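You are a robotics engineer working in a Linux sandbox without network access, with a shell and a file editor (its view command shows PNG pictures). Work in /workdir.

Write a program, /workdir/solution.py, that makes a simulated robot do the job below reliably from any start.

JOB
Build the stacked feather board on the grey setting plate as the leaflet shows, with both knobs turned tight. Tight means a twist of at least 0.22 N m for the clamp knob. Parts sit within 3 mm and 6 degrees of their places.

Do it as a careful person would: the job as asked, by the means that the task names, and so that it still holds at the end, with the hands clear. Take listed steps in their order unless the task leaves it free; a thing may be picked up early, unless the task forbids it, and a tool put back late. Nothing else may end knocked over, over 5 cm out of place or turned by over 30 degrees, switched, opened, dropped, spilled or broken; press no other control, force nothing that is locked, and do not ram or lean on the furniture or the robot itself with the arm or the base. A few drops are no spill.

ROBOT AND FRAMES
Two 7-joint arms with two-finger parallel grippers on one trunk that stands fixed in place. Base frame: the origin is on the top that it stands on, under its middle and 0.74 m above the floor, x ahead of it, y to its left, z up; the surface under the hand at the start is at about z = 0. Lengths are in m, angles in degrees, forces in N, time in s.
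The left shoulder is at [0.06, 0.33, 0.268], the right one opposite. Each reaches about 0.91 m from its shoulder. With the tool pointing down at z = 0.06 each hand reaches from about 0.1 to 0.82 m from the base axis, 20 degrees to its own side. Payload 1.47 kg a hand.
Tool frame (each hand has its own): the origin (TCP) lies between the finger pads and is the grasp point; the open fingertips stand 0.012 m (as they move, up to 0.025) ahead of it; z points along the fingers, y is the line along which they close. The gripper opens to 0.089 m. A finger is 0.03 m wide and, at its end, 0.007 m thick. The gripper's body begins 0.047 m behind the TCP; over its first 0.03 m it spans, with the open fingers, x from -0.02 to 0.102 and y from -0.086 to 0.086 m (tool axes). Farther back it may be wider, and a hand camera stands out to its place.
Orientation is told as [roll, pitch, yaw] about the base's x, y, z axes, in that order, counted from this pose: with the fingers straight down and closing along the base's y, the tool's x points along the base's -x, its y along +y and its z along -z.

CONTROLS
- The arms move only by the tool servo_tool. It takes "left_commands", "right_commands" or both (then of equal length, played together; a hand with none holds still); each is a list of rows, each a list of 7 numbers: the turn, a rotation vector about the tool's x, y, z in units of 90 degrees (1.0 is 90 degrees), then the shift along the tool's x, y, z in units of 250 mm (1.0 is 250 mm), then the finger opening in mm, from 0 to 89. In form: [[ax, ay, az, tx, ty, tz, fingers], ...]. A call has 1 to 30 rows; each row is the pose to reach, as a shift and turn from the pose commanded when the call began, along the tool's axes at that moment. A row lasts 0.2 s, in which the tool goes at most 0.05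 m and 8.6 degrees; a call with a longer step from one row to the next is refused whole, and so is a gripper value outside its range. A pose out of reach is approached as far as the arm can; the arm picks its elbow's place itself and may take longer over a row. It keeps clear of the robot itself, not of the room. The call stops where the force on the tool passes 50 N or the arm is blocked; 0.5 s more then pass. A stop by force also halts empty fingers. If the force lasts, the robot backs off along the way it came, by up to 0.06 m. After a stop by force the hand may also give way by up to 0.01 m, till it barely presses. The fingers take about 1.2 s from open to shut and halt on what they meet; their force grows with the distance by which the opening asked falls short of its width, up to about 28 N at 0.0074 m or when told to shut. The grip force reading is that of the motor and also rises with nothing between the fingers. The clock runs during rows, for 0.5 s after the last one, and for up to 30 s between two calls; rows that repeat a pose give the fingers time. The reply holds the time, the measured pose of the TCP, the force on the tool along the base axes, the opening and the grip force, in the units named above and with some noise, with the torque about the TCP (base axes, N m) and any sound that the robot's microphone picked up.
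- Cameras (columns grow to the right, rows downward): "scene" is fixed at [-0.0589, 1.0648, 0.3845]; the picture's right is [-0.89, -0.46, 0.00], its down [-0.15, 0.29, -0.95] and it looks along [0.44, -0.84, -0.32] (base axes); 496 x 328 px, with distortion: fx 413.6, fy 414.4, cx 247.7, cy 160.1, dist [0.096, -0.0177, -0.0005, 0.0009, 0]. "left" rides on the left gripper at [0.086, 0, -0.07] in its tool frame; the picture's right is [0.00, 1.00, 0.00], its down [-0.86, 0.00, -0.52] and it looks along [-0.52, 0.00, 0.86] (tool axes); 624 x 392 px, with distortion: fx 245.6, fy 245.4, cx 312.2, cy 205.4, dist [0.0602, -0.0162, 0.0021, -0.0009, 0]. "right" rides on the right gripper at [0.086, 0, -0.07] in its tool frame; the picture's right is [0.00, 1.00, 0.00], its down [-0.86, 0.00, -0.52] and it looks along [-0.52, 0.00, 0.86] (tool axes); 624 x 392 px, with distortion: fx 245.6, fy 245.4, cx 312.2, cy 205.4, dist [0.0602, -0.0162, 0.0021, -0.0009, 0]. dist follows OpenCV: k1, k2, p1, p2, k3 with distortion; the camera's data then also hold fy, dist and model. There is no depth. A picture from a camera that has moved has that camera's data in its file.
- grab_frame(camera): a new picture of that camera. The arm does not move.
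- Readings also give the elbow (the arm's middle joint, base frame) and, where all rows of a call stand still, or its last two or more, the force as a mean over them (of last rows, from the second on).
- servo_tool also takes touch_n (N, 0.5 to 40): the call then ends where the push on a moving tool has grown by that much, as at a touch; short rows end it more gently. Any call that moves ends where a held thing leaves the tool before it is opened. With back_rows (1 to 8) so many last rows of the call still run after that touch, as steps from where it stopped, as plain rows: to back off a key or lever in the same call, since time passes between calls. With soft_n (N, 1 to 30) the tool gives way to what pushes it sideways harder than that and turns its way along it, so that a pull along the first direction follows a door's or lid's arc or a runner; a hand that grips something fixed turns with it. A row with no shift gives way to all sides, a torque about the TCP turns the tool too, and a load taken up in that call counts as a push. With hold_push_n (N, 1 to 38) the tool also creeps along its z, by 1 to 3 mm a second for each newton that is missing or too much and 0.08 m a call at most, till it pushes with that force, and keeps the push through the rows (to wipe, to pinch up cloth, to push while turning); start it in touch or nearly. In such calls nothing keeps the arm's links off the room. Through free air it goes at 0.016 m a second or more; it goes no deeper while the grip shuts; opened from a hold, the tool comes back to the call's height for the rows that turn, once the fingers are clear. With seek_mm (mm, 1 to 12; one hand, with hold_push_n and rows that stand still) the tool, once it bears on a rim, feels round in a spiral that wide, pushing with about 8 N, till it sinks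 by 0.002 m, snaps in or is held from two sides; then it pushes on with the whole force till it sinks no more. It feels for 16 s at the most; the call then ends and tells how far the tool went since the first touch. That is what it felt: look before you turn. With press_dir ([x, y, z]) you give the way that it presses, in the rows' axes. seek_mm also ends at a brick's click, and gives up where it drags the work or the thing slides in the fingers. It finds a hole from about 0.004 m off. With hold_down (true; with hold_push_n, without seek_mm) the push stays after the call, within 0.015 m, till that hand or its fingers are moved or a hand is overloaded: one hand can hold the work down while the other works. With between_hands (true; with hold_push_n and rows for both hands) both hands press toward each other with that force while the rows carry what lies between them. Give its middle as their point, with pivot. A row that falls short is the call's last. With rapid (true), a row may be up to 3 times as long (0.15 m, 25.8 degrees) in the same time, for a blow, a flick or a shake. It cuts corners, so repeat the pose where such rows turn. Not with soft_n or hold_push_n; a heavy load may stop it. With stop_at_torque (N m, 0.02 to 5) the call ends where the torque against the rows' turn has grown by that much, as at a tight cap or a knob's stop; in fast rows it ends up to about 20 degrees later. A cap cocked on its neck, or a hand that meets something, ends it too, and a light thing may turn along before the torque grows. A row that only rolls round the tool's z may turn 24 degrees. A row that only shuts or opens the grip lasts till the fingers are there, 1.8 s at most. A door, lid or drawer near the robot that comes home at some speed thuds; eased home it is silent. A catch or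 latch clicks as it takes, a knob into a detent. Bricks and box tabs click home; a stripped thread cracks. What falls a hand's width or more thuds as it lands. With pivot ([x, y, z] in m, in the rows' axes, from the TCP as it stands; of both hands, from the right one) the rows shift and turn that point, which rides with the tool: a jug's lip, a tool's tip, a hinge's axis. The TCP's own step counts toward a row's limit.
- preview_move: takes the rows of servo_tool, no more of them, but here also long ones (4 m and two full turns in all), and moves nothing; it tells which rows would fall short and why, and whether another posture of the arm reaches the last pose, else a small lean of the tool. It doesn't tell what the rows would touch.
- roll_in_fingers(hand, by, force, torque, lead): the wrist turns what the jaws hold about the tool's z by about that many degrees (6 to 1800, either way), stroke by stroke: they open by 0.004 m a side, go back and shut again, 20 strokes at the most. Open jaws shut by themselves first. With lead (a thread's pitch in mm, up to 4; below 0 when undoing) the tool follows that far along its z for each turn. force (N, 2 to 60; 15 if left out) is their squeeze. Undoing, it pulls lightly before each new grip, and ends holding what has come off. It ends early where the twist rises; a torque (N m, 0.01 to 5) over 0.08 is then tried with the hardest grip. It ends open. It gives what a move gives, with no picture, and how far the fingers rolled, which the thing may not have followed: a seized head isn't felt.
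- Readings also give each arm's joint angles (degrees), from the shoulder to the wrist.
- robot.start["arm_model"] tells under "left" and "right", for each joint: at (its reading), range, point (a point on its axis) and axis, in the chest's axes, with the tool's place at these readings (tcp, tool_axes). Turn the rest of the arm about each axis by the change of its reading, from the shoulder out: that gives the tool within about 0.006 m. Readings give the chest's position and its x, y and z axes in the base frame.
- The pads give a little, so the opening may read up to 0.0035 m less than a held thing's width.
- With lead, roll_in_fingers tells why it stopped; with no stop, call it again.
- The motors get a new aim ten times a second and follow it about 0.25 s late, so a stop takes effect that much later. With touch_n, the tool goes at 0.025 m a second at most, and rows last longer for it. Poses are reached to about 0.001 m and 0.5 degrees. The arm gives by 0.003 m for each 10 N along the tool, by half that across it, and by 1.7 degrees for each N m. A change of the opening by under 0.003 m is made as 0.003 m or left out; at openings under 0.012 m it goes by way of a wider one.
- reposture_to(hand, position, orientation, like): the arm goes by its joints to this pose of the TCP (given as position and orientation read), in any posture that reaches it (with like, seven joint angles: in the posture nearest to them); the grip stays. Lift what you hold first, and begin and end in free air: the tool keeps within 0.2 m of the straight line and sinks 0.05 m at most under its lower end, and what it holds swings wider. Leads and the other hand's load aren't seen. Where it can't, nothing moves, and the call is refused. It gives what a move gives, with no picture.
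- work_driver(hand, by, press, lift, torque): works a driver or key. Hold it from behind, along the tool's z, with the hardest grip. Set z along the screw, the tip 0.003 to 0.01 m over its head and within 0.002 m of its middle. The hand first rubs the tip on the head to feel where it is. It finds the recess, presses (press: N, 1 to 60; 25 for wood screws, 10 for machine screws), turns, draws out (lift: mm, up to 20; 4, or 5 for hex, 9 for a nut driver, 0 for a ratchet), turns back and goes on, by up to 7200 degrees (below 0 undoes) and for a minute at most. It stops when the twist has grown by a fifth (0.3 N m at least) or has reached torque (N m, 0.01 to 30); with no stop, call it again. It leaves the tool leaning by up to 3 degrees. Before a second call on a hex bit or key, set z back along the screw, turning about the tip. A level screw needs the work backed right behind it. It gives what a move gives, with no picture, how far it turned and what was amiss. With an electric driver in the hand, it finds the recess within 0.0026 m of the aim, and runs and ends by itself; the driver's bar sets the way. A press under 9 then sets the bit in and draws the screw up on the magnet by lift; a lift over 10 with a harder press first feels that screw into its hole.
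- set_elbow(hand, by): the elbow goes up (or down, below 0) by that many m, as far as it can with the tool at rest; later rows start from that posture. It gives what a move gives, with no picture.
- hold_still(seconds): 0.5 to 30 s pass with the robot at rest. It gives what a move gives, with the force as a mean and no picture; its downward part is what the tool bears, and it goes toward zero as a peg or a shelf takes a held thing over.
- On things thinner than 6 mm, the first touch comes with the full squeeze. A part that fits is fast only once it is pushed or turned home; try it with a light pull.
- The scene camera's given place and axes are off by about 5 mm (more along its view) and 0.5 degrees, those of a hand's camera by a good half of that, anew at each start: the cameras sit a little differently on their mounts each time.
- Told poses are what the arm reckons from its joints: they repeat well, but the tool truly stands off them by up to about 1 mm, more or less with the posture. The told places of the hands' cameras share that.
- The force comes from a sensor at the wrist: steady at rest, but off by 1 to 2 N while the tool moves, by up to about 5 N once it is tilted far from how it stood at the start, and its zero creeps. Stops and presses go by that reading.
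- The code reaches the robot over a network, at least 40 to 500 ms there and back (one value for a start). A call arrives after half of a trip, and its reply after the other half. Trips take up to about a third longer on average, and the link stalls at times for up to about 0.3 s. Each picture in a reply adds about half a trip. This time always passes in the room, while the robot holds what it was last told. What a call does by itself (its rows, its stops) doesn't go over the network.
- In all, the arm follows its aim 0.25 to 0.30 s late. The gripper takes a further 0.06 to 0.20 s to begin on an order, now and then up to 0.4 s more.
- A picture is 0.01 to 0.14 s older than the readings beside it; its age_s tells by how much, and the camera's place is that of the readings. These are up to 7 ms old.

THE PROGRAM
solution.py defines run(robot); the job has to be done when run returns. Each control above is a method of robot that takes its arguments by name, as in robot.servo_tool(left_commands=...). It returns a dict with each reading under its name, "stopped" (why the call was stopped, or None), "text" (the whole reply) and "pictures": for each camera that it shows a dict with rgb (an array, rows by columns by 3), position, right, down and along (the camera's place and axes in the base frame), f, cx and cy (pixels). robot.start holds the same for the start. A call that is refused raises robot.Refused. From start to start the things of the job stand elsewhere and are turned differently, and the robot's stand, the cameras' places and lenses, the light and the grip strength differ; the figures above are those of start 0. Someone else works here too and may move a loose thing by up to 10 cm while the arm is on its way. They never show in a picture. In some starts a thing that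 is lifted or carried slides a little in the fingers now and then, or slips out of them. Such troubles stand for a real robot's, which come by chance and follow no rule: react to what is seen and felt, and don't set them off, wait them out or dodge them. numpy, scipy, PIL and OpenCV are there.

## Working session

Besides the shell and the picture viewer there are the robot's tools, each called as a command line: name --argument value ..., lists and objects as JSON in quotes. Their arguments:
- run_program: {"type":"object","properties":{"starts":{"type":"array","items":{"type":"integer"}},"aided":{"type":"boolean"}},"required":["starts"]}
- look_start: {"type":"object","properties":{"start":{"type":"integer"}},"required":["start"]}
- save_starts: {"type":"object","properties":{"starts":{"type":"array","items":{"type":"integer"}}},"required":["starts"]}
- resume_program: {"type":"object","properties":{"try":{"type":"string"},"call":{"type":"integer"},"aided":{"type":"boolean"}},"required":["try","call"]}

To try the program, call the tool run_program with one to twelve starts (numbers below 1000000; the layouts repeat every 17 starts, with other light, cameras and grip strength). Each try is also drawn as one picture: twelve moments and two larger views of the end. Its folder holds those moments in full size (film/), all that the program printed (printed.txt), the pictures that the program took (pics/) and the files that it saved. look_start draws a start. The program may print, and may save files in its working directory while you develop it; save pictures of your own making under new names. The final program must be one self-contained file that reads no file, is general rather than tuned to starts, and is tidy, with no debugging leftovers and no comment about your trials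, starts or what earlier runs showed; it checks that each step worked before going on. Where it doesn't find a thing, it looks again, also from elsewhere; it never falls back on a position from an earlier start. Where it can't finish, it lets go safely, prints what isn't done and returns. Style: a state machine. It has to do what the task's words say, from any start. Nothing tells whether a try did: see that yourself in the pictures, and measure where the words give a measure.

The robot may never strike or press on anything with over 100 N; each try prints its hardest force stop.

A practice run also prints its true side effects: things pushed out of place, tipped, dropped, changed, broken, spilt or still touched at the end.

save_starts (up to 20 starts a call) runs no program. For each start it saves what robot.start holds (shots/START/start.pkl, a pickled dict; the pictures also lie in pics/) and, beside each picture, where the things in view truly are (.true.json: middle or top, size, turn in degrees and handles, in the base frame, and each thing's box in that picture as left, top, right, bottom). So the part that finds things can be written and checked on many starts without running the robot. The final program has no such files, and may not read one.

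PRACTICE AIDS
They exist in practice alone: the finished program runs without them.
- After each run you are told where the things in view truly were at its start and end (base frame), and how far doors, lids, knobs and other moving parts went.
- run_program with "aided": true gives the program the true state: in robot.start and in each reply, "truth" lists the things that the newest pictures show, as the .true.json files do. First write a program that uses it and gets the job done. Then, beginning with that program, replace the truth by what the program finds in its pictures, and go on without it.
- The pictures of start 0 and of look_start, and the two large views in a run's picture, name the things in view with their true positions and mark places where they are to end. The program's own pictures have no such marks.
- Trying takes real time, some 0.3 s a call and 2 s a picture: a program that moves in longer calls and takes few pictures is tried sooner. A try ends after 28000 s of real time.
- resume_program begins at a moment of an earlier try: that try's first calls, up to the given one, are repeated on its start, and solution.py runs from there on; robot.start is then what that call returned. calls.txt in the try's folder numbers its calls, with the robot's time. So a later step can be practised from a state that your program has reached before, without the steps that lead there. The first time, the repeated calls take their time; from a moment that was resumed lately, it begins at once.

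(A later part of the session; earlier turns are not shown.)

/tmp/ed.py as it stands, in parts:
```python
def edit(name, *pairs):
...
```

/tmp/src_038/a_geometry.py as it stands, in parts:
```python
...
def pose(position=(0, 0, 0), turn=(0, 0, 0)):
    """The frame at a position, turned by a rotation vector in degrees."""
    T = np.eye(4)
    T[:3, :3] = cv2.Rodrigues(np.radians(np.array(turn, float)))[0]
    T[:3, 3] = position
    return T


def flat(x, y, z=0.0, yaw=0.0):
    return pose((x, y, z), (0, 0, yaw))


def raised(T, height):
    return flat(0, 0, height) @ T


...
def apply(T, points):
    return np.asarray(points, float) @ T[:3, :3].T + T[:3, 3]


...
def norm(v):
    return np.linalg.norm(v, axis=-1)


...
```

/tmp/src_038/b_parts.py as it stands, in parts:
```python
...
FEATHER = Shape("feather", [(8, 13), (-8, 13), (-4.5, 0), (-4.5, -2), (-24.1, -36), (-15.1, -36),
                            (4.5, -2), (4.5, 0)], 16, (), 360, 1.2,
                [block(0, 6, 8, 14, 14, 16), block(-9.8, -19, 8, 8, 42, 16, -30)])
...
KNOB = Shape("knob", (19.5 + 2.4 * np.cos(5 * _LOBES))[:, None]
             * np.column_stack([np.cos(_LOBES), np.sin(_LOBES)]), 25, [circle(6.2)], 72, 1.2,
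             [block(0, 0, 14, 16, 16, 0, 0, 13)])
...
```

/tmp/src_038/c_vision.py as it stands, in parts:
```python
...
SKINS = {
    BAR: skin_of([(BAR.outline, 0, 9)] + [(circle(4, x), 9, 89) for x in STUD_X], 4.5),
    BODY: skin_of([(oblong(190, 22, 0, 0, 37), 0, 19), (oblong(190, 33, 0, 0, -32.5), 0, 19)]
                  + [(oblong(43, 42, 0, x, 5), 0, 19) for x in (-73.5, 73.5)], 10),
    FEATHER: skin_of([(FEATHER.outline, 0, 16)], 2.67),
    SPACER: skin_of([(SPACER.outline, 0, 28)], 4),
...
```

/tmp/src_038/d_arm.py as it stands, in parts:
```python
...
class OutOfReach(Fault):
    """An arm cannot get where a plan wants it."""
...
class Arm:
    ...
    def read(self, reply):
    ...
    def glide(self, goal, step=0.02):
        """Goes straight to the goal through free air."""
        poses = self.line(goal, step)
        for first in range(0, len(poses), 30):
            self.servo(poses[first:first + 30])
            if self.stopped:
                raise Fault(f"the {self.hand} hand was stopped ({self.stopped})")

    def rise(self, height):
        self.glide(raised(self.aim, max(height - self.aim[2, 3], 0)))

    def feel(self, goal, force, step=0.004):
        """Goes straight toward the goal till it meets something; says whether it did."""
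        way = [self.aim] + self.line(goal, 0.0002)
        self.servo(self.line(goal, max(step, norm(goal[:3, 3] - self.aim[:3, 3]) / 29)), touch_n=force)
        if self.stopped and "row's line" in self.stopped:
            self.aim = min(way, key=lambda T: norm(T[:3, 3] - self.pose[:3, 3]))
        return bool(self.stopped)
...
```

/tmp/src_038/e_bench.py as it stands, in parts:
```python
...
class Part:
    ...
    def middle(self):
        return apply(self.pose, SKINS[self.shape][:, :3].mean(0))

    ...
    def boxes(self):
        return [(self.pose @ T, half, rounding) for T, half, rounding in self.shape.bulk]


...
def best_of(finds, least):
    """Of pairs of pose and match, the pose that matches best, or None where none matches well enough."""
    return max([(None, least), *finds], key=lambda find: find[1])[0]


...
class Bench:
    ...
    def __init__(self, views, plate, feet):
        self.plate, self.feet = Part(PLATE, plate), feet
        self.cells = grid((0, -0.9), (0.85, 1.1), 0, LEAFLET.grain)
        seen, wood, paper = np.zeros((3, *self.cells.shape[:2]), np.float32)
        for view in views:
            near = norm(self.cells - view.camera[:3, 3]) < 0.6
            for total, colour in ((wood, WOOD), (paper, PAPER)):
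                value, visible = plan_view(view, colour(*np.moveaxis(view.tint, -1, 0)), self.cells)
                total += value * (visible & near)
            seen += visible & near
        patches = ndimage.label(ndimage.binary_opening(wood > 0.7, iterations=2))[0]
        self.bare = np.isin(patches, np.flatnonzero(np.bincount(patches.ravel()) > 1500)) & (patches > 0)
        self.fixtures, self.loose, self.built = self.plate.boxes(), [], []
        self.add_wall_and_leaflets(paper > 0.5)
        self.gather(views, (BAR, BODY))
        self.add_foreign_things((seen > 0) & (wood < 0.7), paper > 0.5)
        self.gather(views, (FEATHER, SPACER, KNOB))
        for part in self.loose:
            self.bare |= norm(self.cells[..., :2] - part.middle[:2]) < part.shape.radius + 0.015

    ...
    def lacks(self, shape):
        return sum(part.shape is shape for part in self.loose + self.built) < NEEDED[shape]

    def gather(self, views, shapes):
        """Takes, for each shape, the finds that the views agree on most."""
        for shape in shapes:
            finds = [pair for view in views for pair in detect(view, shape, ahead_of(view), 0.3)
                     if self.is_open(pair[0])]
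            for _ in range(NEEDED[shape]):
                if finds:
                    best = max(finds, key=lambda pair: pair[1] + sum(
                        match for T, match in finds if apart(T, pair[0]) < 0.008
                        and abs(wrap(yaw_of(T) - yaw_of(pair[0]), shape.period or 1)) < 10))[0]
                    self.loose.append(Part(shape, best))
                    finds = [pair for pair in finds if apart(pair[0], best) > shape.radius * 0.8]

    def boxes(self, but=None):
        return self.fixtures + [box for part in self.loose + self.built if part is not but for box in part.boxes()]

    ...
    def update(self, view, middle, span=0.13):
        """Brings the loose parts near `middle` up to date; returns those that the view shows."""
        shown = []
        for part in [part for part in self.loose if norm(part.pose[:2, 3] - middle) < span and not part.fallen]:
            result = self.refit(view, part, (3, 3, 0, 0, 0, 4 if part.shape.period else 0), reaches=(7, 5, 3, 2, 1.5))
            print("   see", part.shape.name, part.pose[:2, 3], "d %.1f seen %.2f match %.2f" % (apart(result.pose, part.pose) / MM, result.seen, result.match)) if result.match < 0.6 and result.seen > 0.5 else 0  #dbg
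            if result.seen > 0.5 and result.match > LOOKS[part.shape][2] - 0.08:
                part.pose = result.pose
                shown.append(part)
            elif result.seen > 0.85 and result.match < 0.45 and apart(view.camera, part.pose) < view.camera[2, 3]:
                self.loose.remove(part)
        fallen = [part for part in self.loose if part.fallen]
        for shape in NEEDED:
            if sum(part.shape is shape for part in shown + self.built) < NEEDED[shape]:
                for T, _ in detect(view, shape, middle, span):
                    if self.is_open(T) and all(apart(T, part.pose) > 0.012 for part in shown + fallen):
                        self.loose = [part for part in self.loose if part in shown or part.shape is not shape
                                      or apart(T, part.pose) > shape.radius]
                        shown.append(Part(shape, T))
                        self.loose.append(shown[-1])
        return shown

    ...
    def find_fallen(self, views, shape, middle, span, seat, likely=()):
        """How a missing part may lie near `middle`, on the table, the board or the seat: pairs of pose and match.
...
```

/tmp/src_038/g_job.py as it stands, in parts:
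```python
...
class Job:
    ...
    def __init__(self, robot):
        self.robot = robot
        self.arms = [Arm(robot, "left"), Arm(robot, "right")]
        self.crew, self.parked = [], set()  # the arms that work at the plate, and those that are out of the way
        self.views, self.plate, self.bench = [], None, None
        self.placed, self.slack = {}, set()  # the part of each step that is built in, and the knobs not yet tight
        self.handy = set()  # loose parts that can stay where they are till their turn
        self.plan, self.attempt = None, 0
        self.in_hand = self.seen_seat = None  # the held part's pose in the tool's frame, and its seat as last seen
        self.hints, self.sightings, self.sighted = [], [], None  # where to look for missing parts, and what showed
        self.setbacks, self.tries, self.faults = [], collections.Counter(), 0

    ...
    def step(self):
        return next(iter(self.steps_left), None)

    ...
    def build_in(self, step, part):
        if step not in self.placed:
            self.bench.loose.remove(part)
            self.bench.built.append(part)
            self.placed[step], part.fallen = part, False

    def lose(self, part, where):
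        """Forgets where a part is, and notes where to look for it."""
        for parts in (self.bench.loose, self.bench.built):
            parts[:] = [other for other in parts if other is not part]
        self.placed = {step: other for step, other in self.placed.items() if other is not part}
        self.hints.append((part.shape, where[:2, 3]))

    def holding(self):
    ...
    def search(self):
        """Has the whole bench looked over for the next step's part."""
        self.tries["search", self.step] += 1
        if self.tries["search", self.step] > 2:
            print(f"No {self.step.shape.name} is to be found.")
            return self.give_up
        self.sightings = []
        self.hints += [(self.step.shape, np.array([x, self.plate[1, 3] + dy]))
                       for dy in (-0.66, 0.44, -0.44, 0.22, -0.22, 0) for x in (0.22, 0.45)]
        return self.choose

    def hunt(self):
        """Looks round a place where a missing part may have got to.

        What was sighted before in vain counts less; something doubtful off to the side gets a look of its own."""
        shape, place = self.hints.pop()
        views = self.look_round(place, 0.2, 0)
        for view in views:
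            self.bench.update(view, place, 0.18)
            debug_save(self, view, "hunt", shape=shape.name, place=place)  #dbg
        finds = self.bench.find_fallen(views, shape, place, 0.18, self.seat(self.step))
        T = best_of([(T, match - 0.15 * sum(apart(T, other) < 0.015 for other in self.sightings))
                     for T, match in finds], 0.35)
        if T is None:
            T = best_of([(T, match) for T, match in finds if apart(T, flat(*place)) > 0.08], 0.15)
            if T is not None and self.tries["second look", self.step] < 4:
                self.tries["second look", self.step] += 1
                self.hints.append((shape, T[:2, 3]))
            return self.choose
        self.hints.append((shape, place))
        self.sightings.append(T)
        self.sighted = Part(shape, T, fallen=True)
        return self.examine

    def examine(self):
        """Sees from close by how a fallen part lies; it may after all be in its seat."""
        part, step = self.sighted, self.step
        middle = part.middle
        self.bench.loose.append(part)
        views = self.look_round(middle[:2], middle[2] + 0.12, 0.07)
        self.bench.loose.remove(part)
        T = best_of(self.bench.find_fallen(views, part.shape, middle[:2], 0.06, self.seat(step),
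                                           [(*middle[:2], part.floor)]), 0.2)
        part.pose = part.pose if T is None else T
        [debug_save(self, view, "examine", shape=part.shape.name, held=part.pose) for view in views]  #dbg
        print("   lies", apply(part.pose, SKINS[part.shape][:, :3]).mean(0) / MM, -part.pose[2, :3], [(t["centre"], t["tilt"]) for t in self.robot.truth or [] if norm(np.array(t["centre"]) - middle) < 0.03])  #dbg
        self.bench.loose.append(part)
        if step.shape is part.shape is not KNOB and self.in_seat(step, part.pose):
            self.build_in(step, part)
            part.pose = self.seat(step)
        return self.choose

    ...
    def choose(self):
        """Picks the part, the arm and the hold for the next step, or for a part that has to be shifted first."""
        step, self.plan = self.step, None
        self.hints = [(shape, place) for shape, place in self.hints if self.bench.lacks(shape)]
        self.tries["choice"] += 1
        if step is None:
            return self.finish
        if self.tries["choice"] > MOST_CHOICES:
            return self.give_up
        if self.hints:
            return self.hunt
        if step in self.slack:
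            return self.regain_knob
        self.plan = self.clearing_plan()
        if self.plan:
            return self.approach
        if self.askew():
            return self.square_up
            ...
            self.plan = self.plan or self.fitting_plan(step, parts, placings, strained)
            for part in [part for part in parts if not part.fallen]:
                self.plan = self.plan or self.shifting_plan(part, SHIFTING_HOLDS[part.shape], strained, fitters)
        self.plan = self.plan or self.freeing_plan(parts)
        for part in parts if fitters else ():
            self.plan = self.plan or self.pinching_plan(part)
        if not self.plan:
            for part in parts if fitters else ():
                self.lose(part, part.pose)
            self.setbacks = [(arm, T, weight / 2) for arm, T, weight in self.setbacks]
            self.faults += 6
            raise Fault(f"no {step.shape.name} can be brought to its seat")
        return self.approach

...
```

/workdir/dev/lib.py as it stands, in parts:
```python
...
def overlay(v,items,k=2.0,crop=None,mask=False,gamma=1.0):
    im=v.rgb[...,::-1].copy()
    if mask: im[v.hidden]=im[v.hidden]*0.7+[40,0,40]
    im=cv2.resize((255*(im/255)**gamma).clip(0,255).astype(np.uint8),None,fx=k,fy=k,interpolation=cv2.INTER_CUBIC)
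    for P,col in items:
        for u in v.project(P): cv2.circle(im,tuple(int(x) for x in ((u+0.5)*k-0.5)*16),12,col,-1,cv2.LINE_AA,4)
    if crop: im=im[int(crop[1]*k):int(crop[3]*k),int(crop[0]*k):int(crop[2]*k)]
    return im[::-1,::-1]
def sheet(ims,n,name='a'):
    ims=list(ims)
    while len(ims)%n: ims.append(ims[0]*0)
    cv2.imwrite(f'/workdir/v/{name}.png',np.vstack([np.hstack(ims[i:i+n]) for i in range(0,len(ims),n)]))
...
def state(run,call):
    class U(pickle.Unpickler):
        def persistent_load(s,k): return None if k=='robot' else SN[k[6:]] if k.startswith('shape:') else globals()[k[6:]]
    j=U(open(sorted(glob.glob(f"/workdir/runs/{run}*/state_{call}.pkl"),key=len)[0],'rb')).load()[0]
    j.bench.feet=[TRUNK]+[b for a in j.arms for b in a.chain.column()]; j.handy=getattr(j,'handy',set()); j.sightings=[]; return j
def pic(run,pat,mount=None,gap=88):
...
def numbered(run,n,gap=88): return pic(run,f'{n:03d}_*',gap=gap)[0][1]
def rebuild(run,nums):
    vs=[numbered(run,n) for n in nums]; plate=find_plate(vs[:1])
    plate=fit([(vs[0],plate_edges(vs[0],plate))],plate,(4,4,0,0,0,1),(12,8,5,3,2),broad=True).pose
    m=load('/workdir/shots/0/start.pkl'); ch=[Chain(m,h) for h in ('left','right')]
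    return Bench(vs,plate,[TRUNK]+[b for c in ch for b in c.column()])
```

View /workdir/v/a.png

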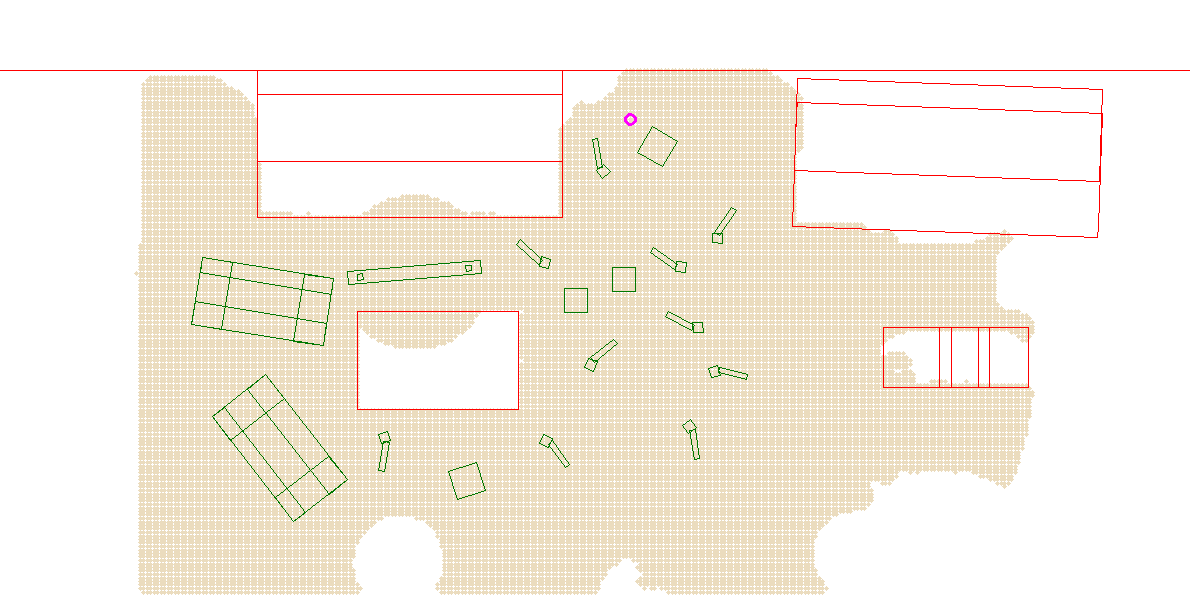

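```bash
cd /workdir/dev; cat > x69b.py <<'E'
exec(open('lib.py').read())
R='038_start69'
b=rebuild(R,[7,10,13,15,18,20,38,41]); b.loose=[p for p in b.loose if p.shape is KNOB]
VERBOSE=1
seat=flat(0.29,0.2,0.068)
ims=[]
for nums,mid,span in (([696,699,703],(0.45,-0.39),0.18),([807,810,814],(0.45,-0.39),0.18)):
    vs=[numbered(R,n) for n in nums]
    f=b.find_fallen(vs,FEATHER,np.array(mid),span,seat); print([(Part(FEATHER,T).middle,m) for T,m in f])
    T=best_of(f,0); p=Part(FEATHER,T)
    ims+=[overlay(v,[(apply(T,SKINS[FEATHER][::3,:3]),(255,0,0))],1,gamma=0.8) for v in vs]
    vs=[numbered(R,n) for n in ([707,710,712] if nums[0]<800 else [817,819,821])]
    f=b.find_fallen(vs,FEATHER,p.middle[:2],0.06,seat,[(*p.middle[:2],p.floor)]); print('examine',[(Part(FEATHER,T).middle,m) for T,m in f])
    if nums[0]<800: ims+=[overlay(v,[(apply(T,SKINS[FEATHER][::3,:3]),(255,0,0))],1,gamma=0.8) for v in vs]
sheet(ims[:6],3)
E
OMP_NUM_THREADS=1 python x69b.py; cd ..; grep -h -A3 "fallen \[" runs/03[4-7]*/log.txt | grep -B1 "lies" | cut -c1-200 | head -90
```

```text
     match 1.05 around 0.58 [ 0.398 -0.538  0.008]
     match 0.44 around 0.31 [ 0.629 -0.295  0.008]
   fallen [0.47, 0.13]
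[(array([ 0.398, -0.538,  0.008]), np.float64(0.46634229827529117))]
     match 0.29 around 0.22 [ 0.394 -0.526  0.048]
   fallen [0.07]
examine [(array([ 0.394, -0.526,  0.048]), np.float64(0.06927263991239885))]
     match 1.05 around 0.59 [ 0.396 -0.542  0.008]
     match 0.49 around 0.32 [ 0.63  -0.298  0.006]
   fallen [0.47, 0.17]
[(array([ 0.396, -0.542,  0.008]), np.float64(0.46519287135724463))]
     match 0.33 around 0.22 [ 0.389 -0.533  0.063]
   fallen [0.1]
examine [(array([ 0.389, -0.533,  0.063]), np.float64(0.10377033940713681))]
   fallen [(0.21, 0.51)]
   lies [463.5   -9.6    7.99] [ 0. -0.  1.] [([0.467, -0.01, 0.008], 180)]
--
   fallen [(0.52, 0.72)]
   lies [467.07  19.74   5.57] [ 0.87 -0.5  -0.  ] [([0.467, 0.021, 0.006], 90)]
--
   fallen [(0.57, 1.05), (0.49, 1.14), (0.34, 1.09)]
   lies [567.38 196.96  13.86] [ 1. -0.  0.] []
--
   fallen [(0.75, 1.07)]
   lies [567.16  41.04  13.86] [ 1. -0. -0.] []
--
   fallen []
   lies [ 758.28 -103.02   25.83] [ 0.59 -0.67  0.46] []
--
   fallen [(0.71, 1.13)]
   lies [566.59 396.04  13.86] [ 1. -0. -0.] []
--
   fallen []
   lies [743.96 521.12  25.54] [ 0.6  -0.66 -0.45] []
--
   fallen [(0.7, 1.09)]
   lies [566.13 394.12  13.86] [ 1. -0. -0.] []
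--
   fallen []
   lies [438.82 116.01   7.99] [-0. -0.  1.] [([0.437, 0.116, 0.008], 180)]
--
   fallen [(0.55, 0.73)]
   lies [526.88 -34.27   5.57] [ 0.87 -0.5  -0.  ] [([0.527, -0.033, 0.006], 90)]
--
   fallen [(0.66, 0.81)]
   lies [640.76 -78.69   8.11] [-0.95  0.31 -0.  ] [([0.639, -0.081, 0.008], 90)]
--
   fallen [(0.64, 0.79)]
   lies [487.62  31.39   8.11] [-0.95  0.31 -0.  ] [([0.488, 0.029, 0.008], 90)]
--
   fallen [(0.55, 0.73)]
   lies [410.12 -21.75   5.57] [ 0.87 -0.5   0.  ] [([0.41, -0.023, 0.006], 90)]
--
   fallen []
   lies [339.69 111.28   7.99] [-0. -0.  1.] [([0.342, 0.109, 0.008], 180)]
--
   fallen [(0.57, 0.72)]
   lies [291.64  85.24   8.11] [-0.95  0.31 -0.  ] [([0.293, 0.086, 0.008], 90)]
--
   fallen [(0.52, 0.51)]
   lies [270.68  81.01   5.57] [ 0.87 -0.5   0.  ] [([0.271, 0.081, 0.006], 90)]
--
   fallen []
   lies [753.09 173.76  15.48] [ 0. -0. -1.] []
--
   fallen [(0.57, 0.87), (0.49, 0.8)]
   lies [592.86  93.75  49.84] [-0.51  0.6   0.62] []
--
   fallen []
   lies [740.72 154.74   9.52] [-0. -0.  1.] []
--
   fallen [(0.57, 0.77), (0.48, 0.81), (0.41, 0.82)]
   lies [609.58 113.12  15.48] [ 0. -0. -1.] []
--
   fallen []
   lies [267.99 309.87   7.99] [-0. -0.  1.] [([0.27, 0.312, 0.008], 180)]
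--
   fallen [(0.61, 0.75)]
   lies [305.01 368.58   8.11] [-0.95  0.31  0.  ] [([0.306, 0.367, 0.008], 90)]
--
   fallen [(0.65, 0.81)]
   lies [330.99 387.85   8.11] [-0.95  0.31  0.  ] [([0.332, 0.39, 0.008], 90)]
--
   fallen [(0.56, 0.76)]
   lies [327.9  375.32   5.57] [ 0.87 -0.5  -0.  ] [([0.327, 0.375, 0.006], 90)]
--
   fallen [(0.32, 0.44)]
   lies [153.2  589.1    8.11] [-0.95  0.31 -0.  ] [([0.155, 0.591, 0.008], 90)]
--
   fallen []
   lies [254.61 746.24   8.11] [-0.95  0.31 -0.  ] [([0.255, 0.744, 0.008], 90)]
--
   fallen []
   lies [266.24 764.27   5.57] [ 0.87 -0.5  -0.  ] [([0.266, 0.764, 0.006], 90)]
--
   fallen [(0.42, 0.3)]
   lies [288.4  714.98   5.57] [ 0.87 -0.5   0.  ] [([0.287, 0.716, 0.006], 90)]
--
   fallen [(0.22, 0.28)]
   lies [273.1  752.39   5.57] [ 0.87 -0.5  -0.  ] [([0.273, 0.752, 0.006], 90)]
--
   fallen [(0.45, 0.62)]
   lies [440.14 827.35  15.48] [ 0. -0. -1.] [([0.439, 0.826, 0.013], 0)]
--
```

View /workdir/v/a.png

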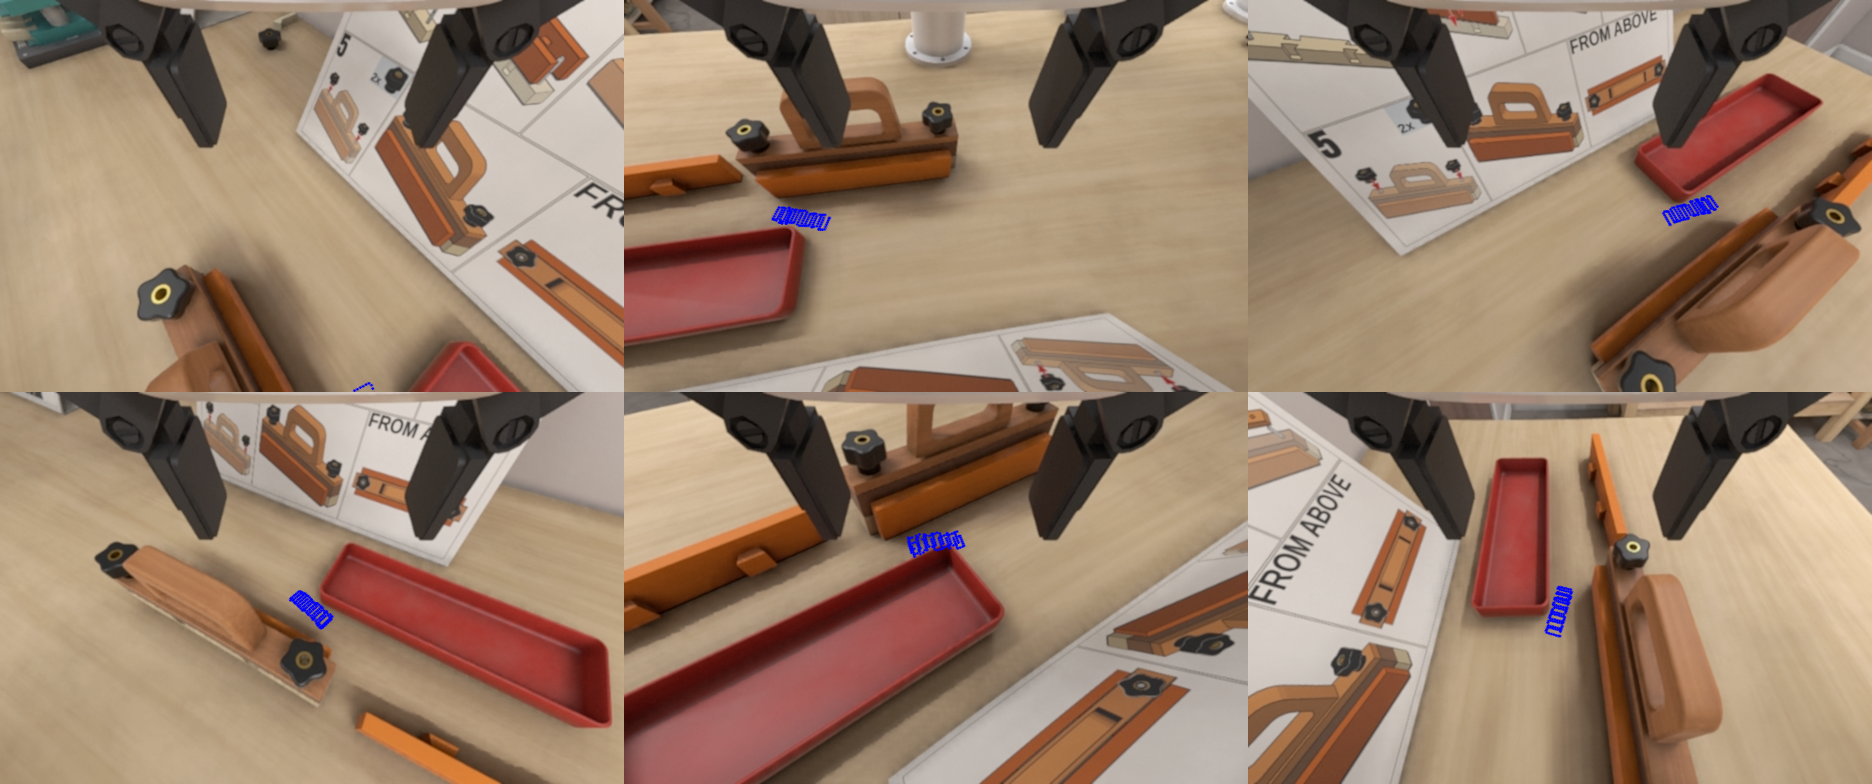

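```bash
cd /workdir; grep -A3 "fallen \[" runs/03[5-7]*/log.txt | grep -B1 "lies" | grep -v "^--" | sed 's/runs.//; s/.log.txt//' | cut -c1-170 | paste - - | sed 's/\t[0-9]*_start[0-9]*-//'
cat > solution.py <<'E'
import numpy as np
def run(robot):
    s=robot.start
    print({k:s[k] for k in s if k.startswith('left')})
    print(s['text'][:1500])
    from scipy.spatial.transform import Rotation as R
    Rm=R.from_euler('xyz',s['left_orientation'],degrees=True).as_matrix()@np.diag([-1,1,-1])
    up=Rm.T@np.array([0,0,1.0])
    rows=[[0,0,0,*(up*0.02*k/0.25),0] for k in range(1,9)]
    print(robot.preview_move(left_commands=rows)['text'])
    r=robot.servo_tool(left_commands=rows); print(r['text'])
E
```

```text
035_start2:   fallen [0.79, 0.79]   lies [514.03 299.63   8.11] [-0.95  0.31 -0.  ] [([0.514, 0.298, 0.008], 90)]
035_start2:   fallen [0.81, 0.81]   lies [468.55 291.09   8.11] [-0.95  0.31 -0.  ] [([0.469, 0.29, 0.008], 90)]
035_start2:   fallen [0.51, 0.51]   lies [363.18 567.33   5.57] [ 0.87 -0.5  -0.  ] [([0.364, 0.568, 0.006], 90)]
035_start27:   fallen [0.57, 0.57]   lies [349.14 398.99   5.57] [ 0.87 -0.5   0.  ] [([0.35, 0.399, 0.006], 90)]
035_start27:   fallen [0.75, 0.75]   lies [340.74 366.57   5.57] [ 0.87 -0.5  -0.  ] [([0.341, 0.365, 0.006], 90)]
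035_start8:   fallen [0.55, 0.53, 0.53, 0.61]   lies [372.81  38.65  62.59] [0.05 0.78 0.63] []
035_start8:   fallen [0.6, 0.71, 0.68, 0.63]   lies [379.44  34.32  56.08] [ 0.01  0.73 -0.68] [([0.376, 0.037, 0.065], 48)]
035_start8:   fallen [0.64, 0.64, 0.64, 0.48, 0.49]   lies [436.87  24.04  20.66] [0.01 0.17 0.98] [([0.431, 0.022, 0.022], 12)]
035_start8:   fallen [0.55, 0.49, 0.48, 0.48]   lies [417.37 135.72  14.48] [-0. -0. -1.] [([0.415, 0.132, 0.021], 12)]
035_start8:   fallen [0.7, 0.48, 0.6, 0.48, 0.48]   lies [417.76 135.93  21.67] [0.01 0.17 0.98] [([0.415, 0.132, 0.021], 12)]
036_start38:   fallen [0.87, 0.87]   lies [468.37  50.69  13.86] [ 1. -0. -0.] [([0.468, 0.051, 0.013], 90)]
036_start38:   fallen [0.76, 0.76, 0.26]   lies [445.76  47.32  13.86] [1. 0. 0.] [([0.446, 0.047, 0.013], 90)]
036_start39:   fallen [0.7, 0.7]   lies [551.88 114.23  19.41] [0.81 0.59 0.  ] [([0.554, 0.115, 0.019], 90)]
036_start40:   fallen [0.71, 0.71]   lies [271.05  16.68  13.86] [ 1. -0. -0.] [([0.272, 0.016, 0.013], 90)]
036_start40:   fallen [0.78, 0.78]   lies [251.08  46.18  13.86] [ 1.  0. -0.] [([0.251, 0.045, 0.013], 90)]
036_start40:   fallen [0.51, 0.51]   lies [437.76 507.18   7.99] [ 0. -0.  1.] [([0.438, 0.509, 0.008], 180)]
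036_start40:   fallen [0.67, 0.67]   lies [316.46 389.21   8.11] [-0.95  0.31  0.  ] [([0.317, 0.386, 0.008], 90)]
036_start40:   fallen [0.6, 0.6]   lies [327.84 403.87   5.57] [ 0.87 -0.5  -0.  ] [([0.328, 0.403, 0.006], 90)]
036_start41:   fallen [0.74, 0.74]   lies [496.88  21.68   5.57] [ 0.87 -0.5   0.  ] [([0.496, 0.022, 0.006], 90)]
036_start41:   fallen [0.7, 0.7]   lies [145.92  57.54  13.86] [ 1.  0. -0.] [([0.146, 0.057, 0.013], 90)]
036_start41:   fallen [0.81, 0.81]   lies [414.08 -15.07  13.86] [ 1.  0. -0.] [([0.415, -0.015, 0.013], 90)]
036_start41:   fallen [0.19, 0.19]   lies [302.2  123.35  89.57] [ 0.87 -0.5   0.  ] [([0.304, 0.124, 0.09], 90)]
036_start41:   fallen [0.24]   lies [302.08 140.89  82.48] [ 0.28 -0.46  0.84] [([0.308, 0.128, 0.09], 90)]
036_start41:   fallen [0.5, 0.5]   lies [330.06 284.31   5.57] [ 0.87 -0.5  -0.  ] [([0.331, 0.284, 0.006], 90)]
036_start41:   fallen [0.61, 0.61]   lies [351.6  294.03   5.57] [ 0.87 -0.5  -0.  ] [([0.353, 0.293, 0.006], 90)]
036_start41:   fallen [0.62, 0.62]   lies [368.95 -39.65   9.52] [-0. -0.  1.] [([0.369, -0.039, 0.013], 180)]
036_start41:   fallen [0.62, 0.62]   lies [359.6  -41.12   9.52] [-0. -0.  1.] [([0.358, -0.042, 0.013], 180)]
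036_start41:   fallen [0.7, 0.7]   lies [345.2  -61.08  19.41] [ 0.81  0.59 -0.  ] [([0.348, -0.061, 0.02], 90)]
036_start41:   fallen [0.65, 0.65]   lies [438.32 -53.94   9.52] [-0. -0.  1.] []
036_start41:   fallen [0.46, 0.46]   lies [461.54  79.85   9.52] [-0. -0.  1.] []
036_start41:   fallen [0.54, 0.54]   lies [482.48  84.08  19.41] [ 0.81  0.59 -0.  ] []
036_start42:   fallen [0.84, 0.84]   lies [495.52 -87.38  13.86] [ 1. -0. -0.] [([0.496, -0.087, 0.013], 90)]
036_start42:   fallen [0.67, 0.67, 0.68]   lies [258.79 122.2   22.05] [ 0.02 -0.23 -0.97] [([0.256, 0.128, 0.02], 11)]
036_start43:   fallen [0.54, 0.54]   lies [196.95 550.43   8.11] [-0.95  0.31 -0.  ] [([0.197, 0.549, 0.008], 90)]
036_start43:   fallen [0.81, 0.81]   lies [468.01 552.15   8.11] [-0.95  0.31 -0.  ] [([0.469, 0.549, 0.008], 90)]
036_start43:   fallen [0.78, 0.78]   lies [337.68 370.48   5.57] [ 0.87 -0.5   0.  ] [([0.337, 0.37, 0.006], 90)]
036_start43:   fallen [0.41, 0.41]   lies [219.72 461.99   5.57] [ 0.87 -0.5   0.  ] [([0.221, 0.462, 0.006], 90)]
036_start43:   fallen [0.75, 0.75]   lies [301.29 365.92   5.57] [ 0.87 -0.5   0.  ] [([0.301, 0.364, 0.006], 90)]
036_start44:   fallen [0.55, 0.55]   lies [394.32 330.46   7.99] [-0. -0.  1.] [([0.396, 0.327, 0.008], 180)]
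036_start44:   fallen [0.54, 0.54]   lies [394.54 331.59   7.99] [ 0. -0.  1.] [([0.396, 0.328, 0.008], 180)]
036_start44:   fallen [0.77, 0.77, 0.25]   lies [436.59 639.69  13.86] [ 1. -0. -0.] [([0.438, 0.64, 0.013], 90)]
036_start44:   fallen [0.56, 0.56]   lies [394.03 332.57   7.99] [-0. -0.  1.] [([0.396, 0.33, 0.008], 180)]
036_start45:   fallen [0.73, 0.73]   lies [214.6   75.09  13.86] [ 1. -0. -0.] [([0.215, 0.075, 0.013], 90)]
036_start45:   fallen [0.54, 0.54]   lies [ 496.49 -394.15   19.41] [ 0.81  0.59 -0.  ] [([0.499, -0.393, 0.018], 90)]
036_start47:   fallen [0.11, 0.18, 0.12]   lies [247.89 784.16  45.25] [ 0.18 -0.26 -0.95] []
036_start48:   fallen [0.62, 0.62]   lies [450.7   53.11  17.74] [ 0.68  0.5  -0.53] []
036_start49:   fallen [0.69, 0.69, 0.69, 0.48, 0.48]   lies [440.54 264.97  20.76] [ 0.01  0.17 -0.99] [([0.435, 0.264, 0.021], 12)]
037_start55:   fallen [0.7, 0.7]   lies [181.    32.29   5.57] [ 0.87 -0.5  -0.  ] [([0.18, 0.033, 0.006], 90)]
037_start55:   fallen [0.75, 0.75]   lies [301.87 -73.21   5.57] [ 0.87 -0.5  -0.  ] [([0.301, -0.074, 0.006], 90)]
037_start55:   fallen [0.76, 0.76]   lies [300.87 -77.1    5.57] [ 0.87 -0.5   0.  ] [([0.3, -0.078, 0.006], 90)]
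```

resume_program --try "038_start61" --call 474

```text
start 61: the program ran to its end; ended at 851 s after 2 calls; force stops 0; side effects: fb feather is still touched; picture: runs/039_start61/film.png
truly, at the start (base frame, m): mitre bar middle [0.447, 0.592, 0.045], turned -88.0 degrees; feather board body middle [0.154, 0.808, 0.01], turned -101.0 degrees; feather middle [0.372, 0.345, 0.008], turned -22.0 degrees; feather middle [0.147, 0.598, 0.008], turned -100.0 degrees; feather middle [0.44, 0.289, 0.008], turned -116.0 degrees; feather middle [0.305, 0.222, 0.008], turned -23.0 degrees; feather middle [0.164, 0.483, 0.008], turned -155.0 degrees; feather board body middle [0.39, 0.837, 0.01], turned -105.0 degrees; feather middle [0.142, 0.267, 0.008], turned 178.0 degrees; feather middle [0.441, 0.113, 0.008], turned -108.0 degrees; feather middle [0.536, 0.175, 0.008], turned 78.0 degrees; feather middle [0.35, 0.095, 0.008], turned 175.0 degrees; feather middle [0.254, 0.356, 0.008], turned -103.0 degrees; spacer middle [0.222, 0.508, 0.014], turned 93.0 degrees; spacer middle [0.492, 0.644, 0.014], turned 178.0 degrees; clamp knob middle [0.482, 0.415, 0.013], turned 88.0 degrees
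truly, at the end (base frame, m): mitre bar middle [0.35, 0.57, 0.053], turned 90.0 degrees; feather board body middle [0.342, 0.57, 0.028], turned -90.0 degrees; feather middle [0.289, 0.538, 0.029], turned -91.0 degrees; feather middle [0.289, 0.634, 0.029], turned -91.0 degrees; feather middle [0.288, 0.602, 0.029], turned -91.0 degrees; feather middle [0.289, 0.506, 0.029], turned -91.0 degrees; feather middle [0.288, 0.569, 0.076], turned -91.0 degrees; feather board body middle [0.342, 0.569, 0.075], turned -90.0 degrees; feather middle [0.142, 0.267, 0.016], turned 178.0 degrees; feather middle [0.289, 0.57, 0.029], turned -91.0 degrees; feather middle [0.288, 0.633, 0.076], turned -91.0 degrees; feather middle [0.288, 0.601, 0.076], turned -91.0 degrees; feather middle [0.254, 0.356, 0.008], turned -103.0 degrees; spacer middle [0.351, 0.492, 0.051], turned 123.0 degrees; spacer middle [0.349, 0.648, 0.051], turned 176.0 degrees; clamp knob middle [0.482, 0.415, 0.013], turned 88.0 degrees
{'left_position': [0.143, 0.2665, 0.0284], 'left_orientation': [0.2, -39.9, 147.1], 'left_ft_force': [-0.5, 0.8, 1.8], 'left_mean force': [-0.43, 0.79, 1.75], 'left_moment': [-0.15, -0.17, 0.03], 'left_opening': 0.0585, 'left_finger_force': 27.3, 'left_joint angles': [33.9, -6.5, 0.9, 167.4, 1.8, 59.0, 0.5], 'left_elbow': [0.075, 0.319, 0.5648], "left joints allow a turn about the tool's z of": [30.0, -10.0]}
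t: 848.9
left_position: [0.143, 0.2665, 0.0284]
left_orientation: [0.2, -39.9, 147.1]
left_ft_force: [-0.5, 0.8, 1.8]
left_mean force: [-0.43, 0.79, 1.75]
left_moment: [-0.15, -0.17, 0.03]
left_opening: 0.0585
left_finger_force: 27.3
left_joint angles: [33.9, -6.5, 0.9, 167.4, 1.8, 59.0, 0.5]
left_elbow: [0.075, 0.319, 0.5648]
right_position: [0.3192, -0.6602, 0.2998]
right_orientation: [0.1, -0.2, 127.9]
right_ft_force: [0.5, 0.1, 0.5]
right_mean force: [0.47, 0.22, 0.4]
right_moment: [0.01, 0.08, 0.0]
right_opening: 0.0888
right_finger_force: 0.1
right_joint angles: [-49.3, -11.3, -2.3, 117.1, -0.6, 74.4, 0.7]
right_elbow: [0.0551, -0.3271, 0.5659]
left joints allow a turn about the tool's z of: [30.0, -10.0]
chest position: [0.0001, 0.0001, 0.268]
chest axes: [[1.0, 0.0, 0.0], [0.0, 1.0, 0.0], [0.0, 0.0, 1.0]]
left hand would fall short: row 1, 2, 3, 4, 5, 6, 7, 8 (row 1: the arm would meet the robot's body; short by 0.011 m and 0.0 degrees; another posture of the arm reaches the last pose)
t: 850.5
left_position: [0.1428, 0.2665, 0.037]
left_orientation: [0.2, -39.9, 147.1]
left_ft_force: [0.0, 1.1, 1.1]
left_moment: [-0.17, -0.11, 0.07]
left_opening: 0.0585
left_finger_force: 26.6
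left_joint angles: [33.9, -8.8, 0.9, 167.4, 1.7, 61.3, 0.5]
left_elbow: [0.065, 0.325, 0.566]
left hand out of reach, approached as far as the arm can: row 1 (row 1: the arm would meet the robot's body; short by 0.011 m and 0.0 degrees)
right_position: [0.3192, -0.6602, 0.2998]
right_orientation: [0.1, -0.2, 127.9]
right_ft_force: [0.6, 0.2, 0.3]
right_moment: [0.0, 0.09, 0.0]
right_opening: 0.0888
right_finger_force: 0.1
right_joint angles: [-49.3, -11.3, -2.3, 117.1, -0.6, 74.5, 0.7]
right_elbow: [0.0551, -0.3271, 0.5659]
left joints allow a turn about the tool's z of: [20.0, 0.0]
chest position: [0.0001, 0.0001, 0.268]
chest axes: [[1.0, 0.0, 0.0], [0.0, 1.0, 0.0], [0.0, 0.0, 1.0]]
```

```bash
cd /workdir; grep -n "hints\|self.lose(" src/*.py dev/*.py | grep -v "^dev/x" | cut -c1-170; python - <<'E'
exec(open('/workdir/dev/ed.py').read())
edit('d_arm.py',
'''    def rise(self, height):
        self.glide(raised(self.aim, max(height - self.aim[2, 3], 0)))
''',
'''    def rise(self, height):
        """Goes straight up; where the arm cannot, it steps toward the middle of its reach and goes on."""
        for _ in range(8):
            with contextlib.suppress(OutOfReach):
                return self.glide(raised(self.aim, max(height - self.aim[2, 3], 0)))
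            out = self.aim[:2, 3] - self.chain.base
            self.glide(flat(*out / norm(out) * np.copysign(0.008, 0.4 - norm(out))) @ self.aim)
        raise OutOfReach(f"the {self.hand} hand cannot get up")
''')
edit('e_bench.py',
'''        self.fixtures, self.loose, self.built = self.plate.boxes(), [], []
''',
'''        self.fixtures, self.loose, self.built = self.plate.boxes(), [], []
        self.hints = []  # where to look for missing parts: pairs of shape and place, the next one last
''',
'''    def gather(self, views, shapes):
''',
'''    def lose(self, part, place):
        """Forgets where a part is, and notes where to look for it."""
        for parts in (self.loose, self.built):
            parts[:] = [other for other in parts if other is not part]
        self.hints = [(shape, spot) for shape, spot in self.hints
                      if shape is not part.shape or norm(spot - place) > 0.02] + [(part.shape, place)]

    def patches(self):
        """The middles of the patches that make up the bare table, the nearest to the plate last."""
        places = self.cells[self.bare][:, :2]
        squares = places // 0.25 @ (1, 4)
        middles = [places[squares == square].mean(0) for square in set(squares) if (squares == square).sum() > 200]
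        return sorted(middles, key=lambda middle: -norm(middle - self.plate.pose[:2, 3]))

    def gather(self, views, shapes):
''',
'''                self.loose.remove(part)
        fallen =''',
'''                self.lose(part, part.pose[:2, 3])
        fallen =''')
edit('g_job.py',
'''        self.hints, self.sightings, self.sighted = [], [], None  # where to look for missing parts, and what showed
''',
'''        self.sightings, self.sighted = [], None  # the poses in which missing parts seemed to lie, and the latest such part
'''.replace("the poses in which missing parts seemed to lie, and the latest such part","where missing parts seemed to lie, and the one to examine"),
'''        """Forgets where a part is, and notes where to look for it."""
        for parts in (self.bench.loose, self.bench.built):
            parts[:] = [other for other in parts if other is not part]
        self.placed = {step: other for step, other in self.placed.items() if other is not part}
        self.hints.append((part.shape, where[:2, 3]))
''',
'''        self.bench.lose(part, where[:2, 3])
        self.placed = {step: other for step, other in self.placed.items() if other is not part}
''',
'''        self.hints += [(self.step.shape, np.array([x, self.plate[1, 3] + dy]))
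                       for dy in (-0.66, 0.44, -0.44, 0.22, -0.22, 0) for x in (0.22, 0.45)]
''',
'''        self.bench.hints += [(self.step.shape, place) for place in self.bench.patches()]
''',
'shape, place = self.hints.pop()','shape, place = self.bench.hints.pop()',
'self.hints.append((shape, T[:2, 3]))','self.bench.hints.append((shape, T[:2, 3]))',
'        self.hints.append((shape, place))','        self.bench.hints.append((shape, place))',
'''        """Sees from close by how a fallen part lies; it may after all be in its seat."""
''',
'''        """Sees from close by whether a fallen part is there and how it lies; it may after all be in its seat."""
''',
'''        part.pose = part.pose if T is None else T
''',
'''        if T is None:
            print("   not confirmed", middle)  #dbg
            return self.choose
        part.pose = T
''',
'''        self.hints = [(shape, place) for shape, place in self.hints if self.bench.lacks(shape)]
''',
'''        self.bench.hints = [(shape, place) for shape, place in self.bench.hints if self.bench.lacks(shape)]
''',
'        if self.hints:','        if self.bench.hints:',
'''                self.bench.loose.remove(part)
                self.sighted = Part''',
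'''                self.lose(part, part.pose)
                self.sighted = Part''')
E
grep -n "hints" src/*.py | cut -c1-150; awk 'length>120 && !/#dbg/' src/*.py
```

```text
src/g_job.py:40:        self.hints, self.sightings, self.sighted = [], [], None  # where to look for missing parts, and what showed
src/g_job.py:120:        self.hints.append((part.shape, where[:2, 3]))
src/g_job.py:409:        self.hints += [(self.step.shape, np.array([x, self.plate[1, 3] + dy]))
src/g_job.py:417:        shape, place = self.hints.pop()
src/g_job.py:429:                self.hints.append((shape, T[:2, 3]))
src/g_job.py:431:        self.hints.append((shape, place))
src/g_job.py:459:        self.hints = [(shape, place) for shape, place in self.hints if self.bench.lacks(shape)]
src/g_job.py:465:        if self.hints:
src/g_job.py:488:                self.lose(part, part.pose)
src/g_job.py:512:            self.lose(part, part.pose)
src/g_job.py:566:            self.lose(part, target)
src/g_job.py:572:            self.lose(part, target)
src/g_job.py:689:                self.lose(part, part.pose)
src/g_job.py:769:            self.lose(part, arm.pose)
src/g_job.py:772:            self.lose(part, part.pose)
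dev/e1.py:5:    self.hints = [(FEATHER, p) for p in self.hints]
dev/e2.py:7:        self.hints = [(FEATHER, p) for p in self.hints]
dev/testplan.py:14:        except Fault as e: out.append(f'   {e} {[h.round(3) for h in j.hints]}'); break
src/e_bench.py:74:        self.hints = []  # where to look for missing parts: pairs of shape and place, the next one last
src/e_bench.py:125:        self.hints = [(shape, spot) for shape, spot in self.hints
src/g_job.py:406:        self.bench.hints += [(self.step.shape, place) for place in self.bench.patches()]
src/g_job.py:413:        shape, place = self.bench.hints.pop()
src/g_job.py:425:                self.bench.hints.append((shape, T[:2, 3]))
src/g_job.py:427:        self.bench.hints.append((shape, place))
src/g_job.py:458:        self.bench.hints = [(shape, place) for shape, place in self.bench.hints if self.bench.lacks(shape)]
src/g_job.py:464:        if self.bench.hints:
```

```bash
cd /workdir; python - <<'E'
exec(open('/workdir/dev/ed.py').read())
edit('g_job.py',
'''        for view in views:
            self.bench.update(view, place, 0.18)
''',
'''        for view in views:
            if self.bench.lacks(shape):
                self.bench.update(view, place, 0.18)
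''')
E
sed -i 's/j\.hints/j.bench.hints/g' dev/testplan.py; sed -i 's/j.sightings=\[\]; return j/j.sightings=[]; j.bench.hints=getattr(j.bench,"hints",[]); return j/' dev/lib.py
cd dev; cat > x69c.py <<'E'
exec(open('lib.py').read())
b=rebuild('038_start69',[7,10,13,15,18,20,38,41]); print(np.array(b.patches()))
E
OMP_NUM_THREADS=1 python x69c.py; cd ..; python build.py dev; cat fl
```

```text
[[ 0.351 -0.533]
 [ 0.185 -0.351]
 [ 0.377 -0.367]
 [ 0.621 -0.122]
 [ 0.124 -0.129]
 [ 0.612  0.612]
 [ 0.373 -0.127]
 [ 0.123  0.6  ]
 [ 0.373  0.6  ]
 [ 0.585  0.077]
 [ 0.126  0.126]
 [ 0.141  0.383]
 [ 0.527  0.36 ]
 [ 0.382  0.104]
 [ 0.388  0.386]]
2117 lines
#!/bin/bash
# fault summary of a run
for d in $(ls -d /workdir/runs/$1 2>/dev/null || ls -d /workdir/runs/$1*); do echo "== ${d##*/}"; grep -E "^[a-z_]+: |Not done|built|Error|^No " $d/log.txt | sed 's/(stopped[^:]*: /(/; s/; the commanded.*//' | cut -c1-${W:-130} | awk '{if(!($0 in n))o[++k]=$0; n[$0]++} END{for(i=1;i<=k;i++)print "  " n[o[i]] "x " o[i]}'; done
```

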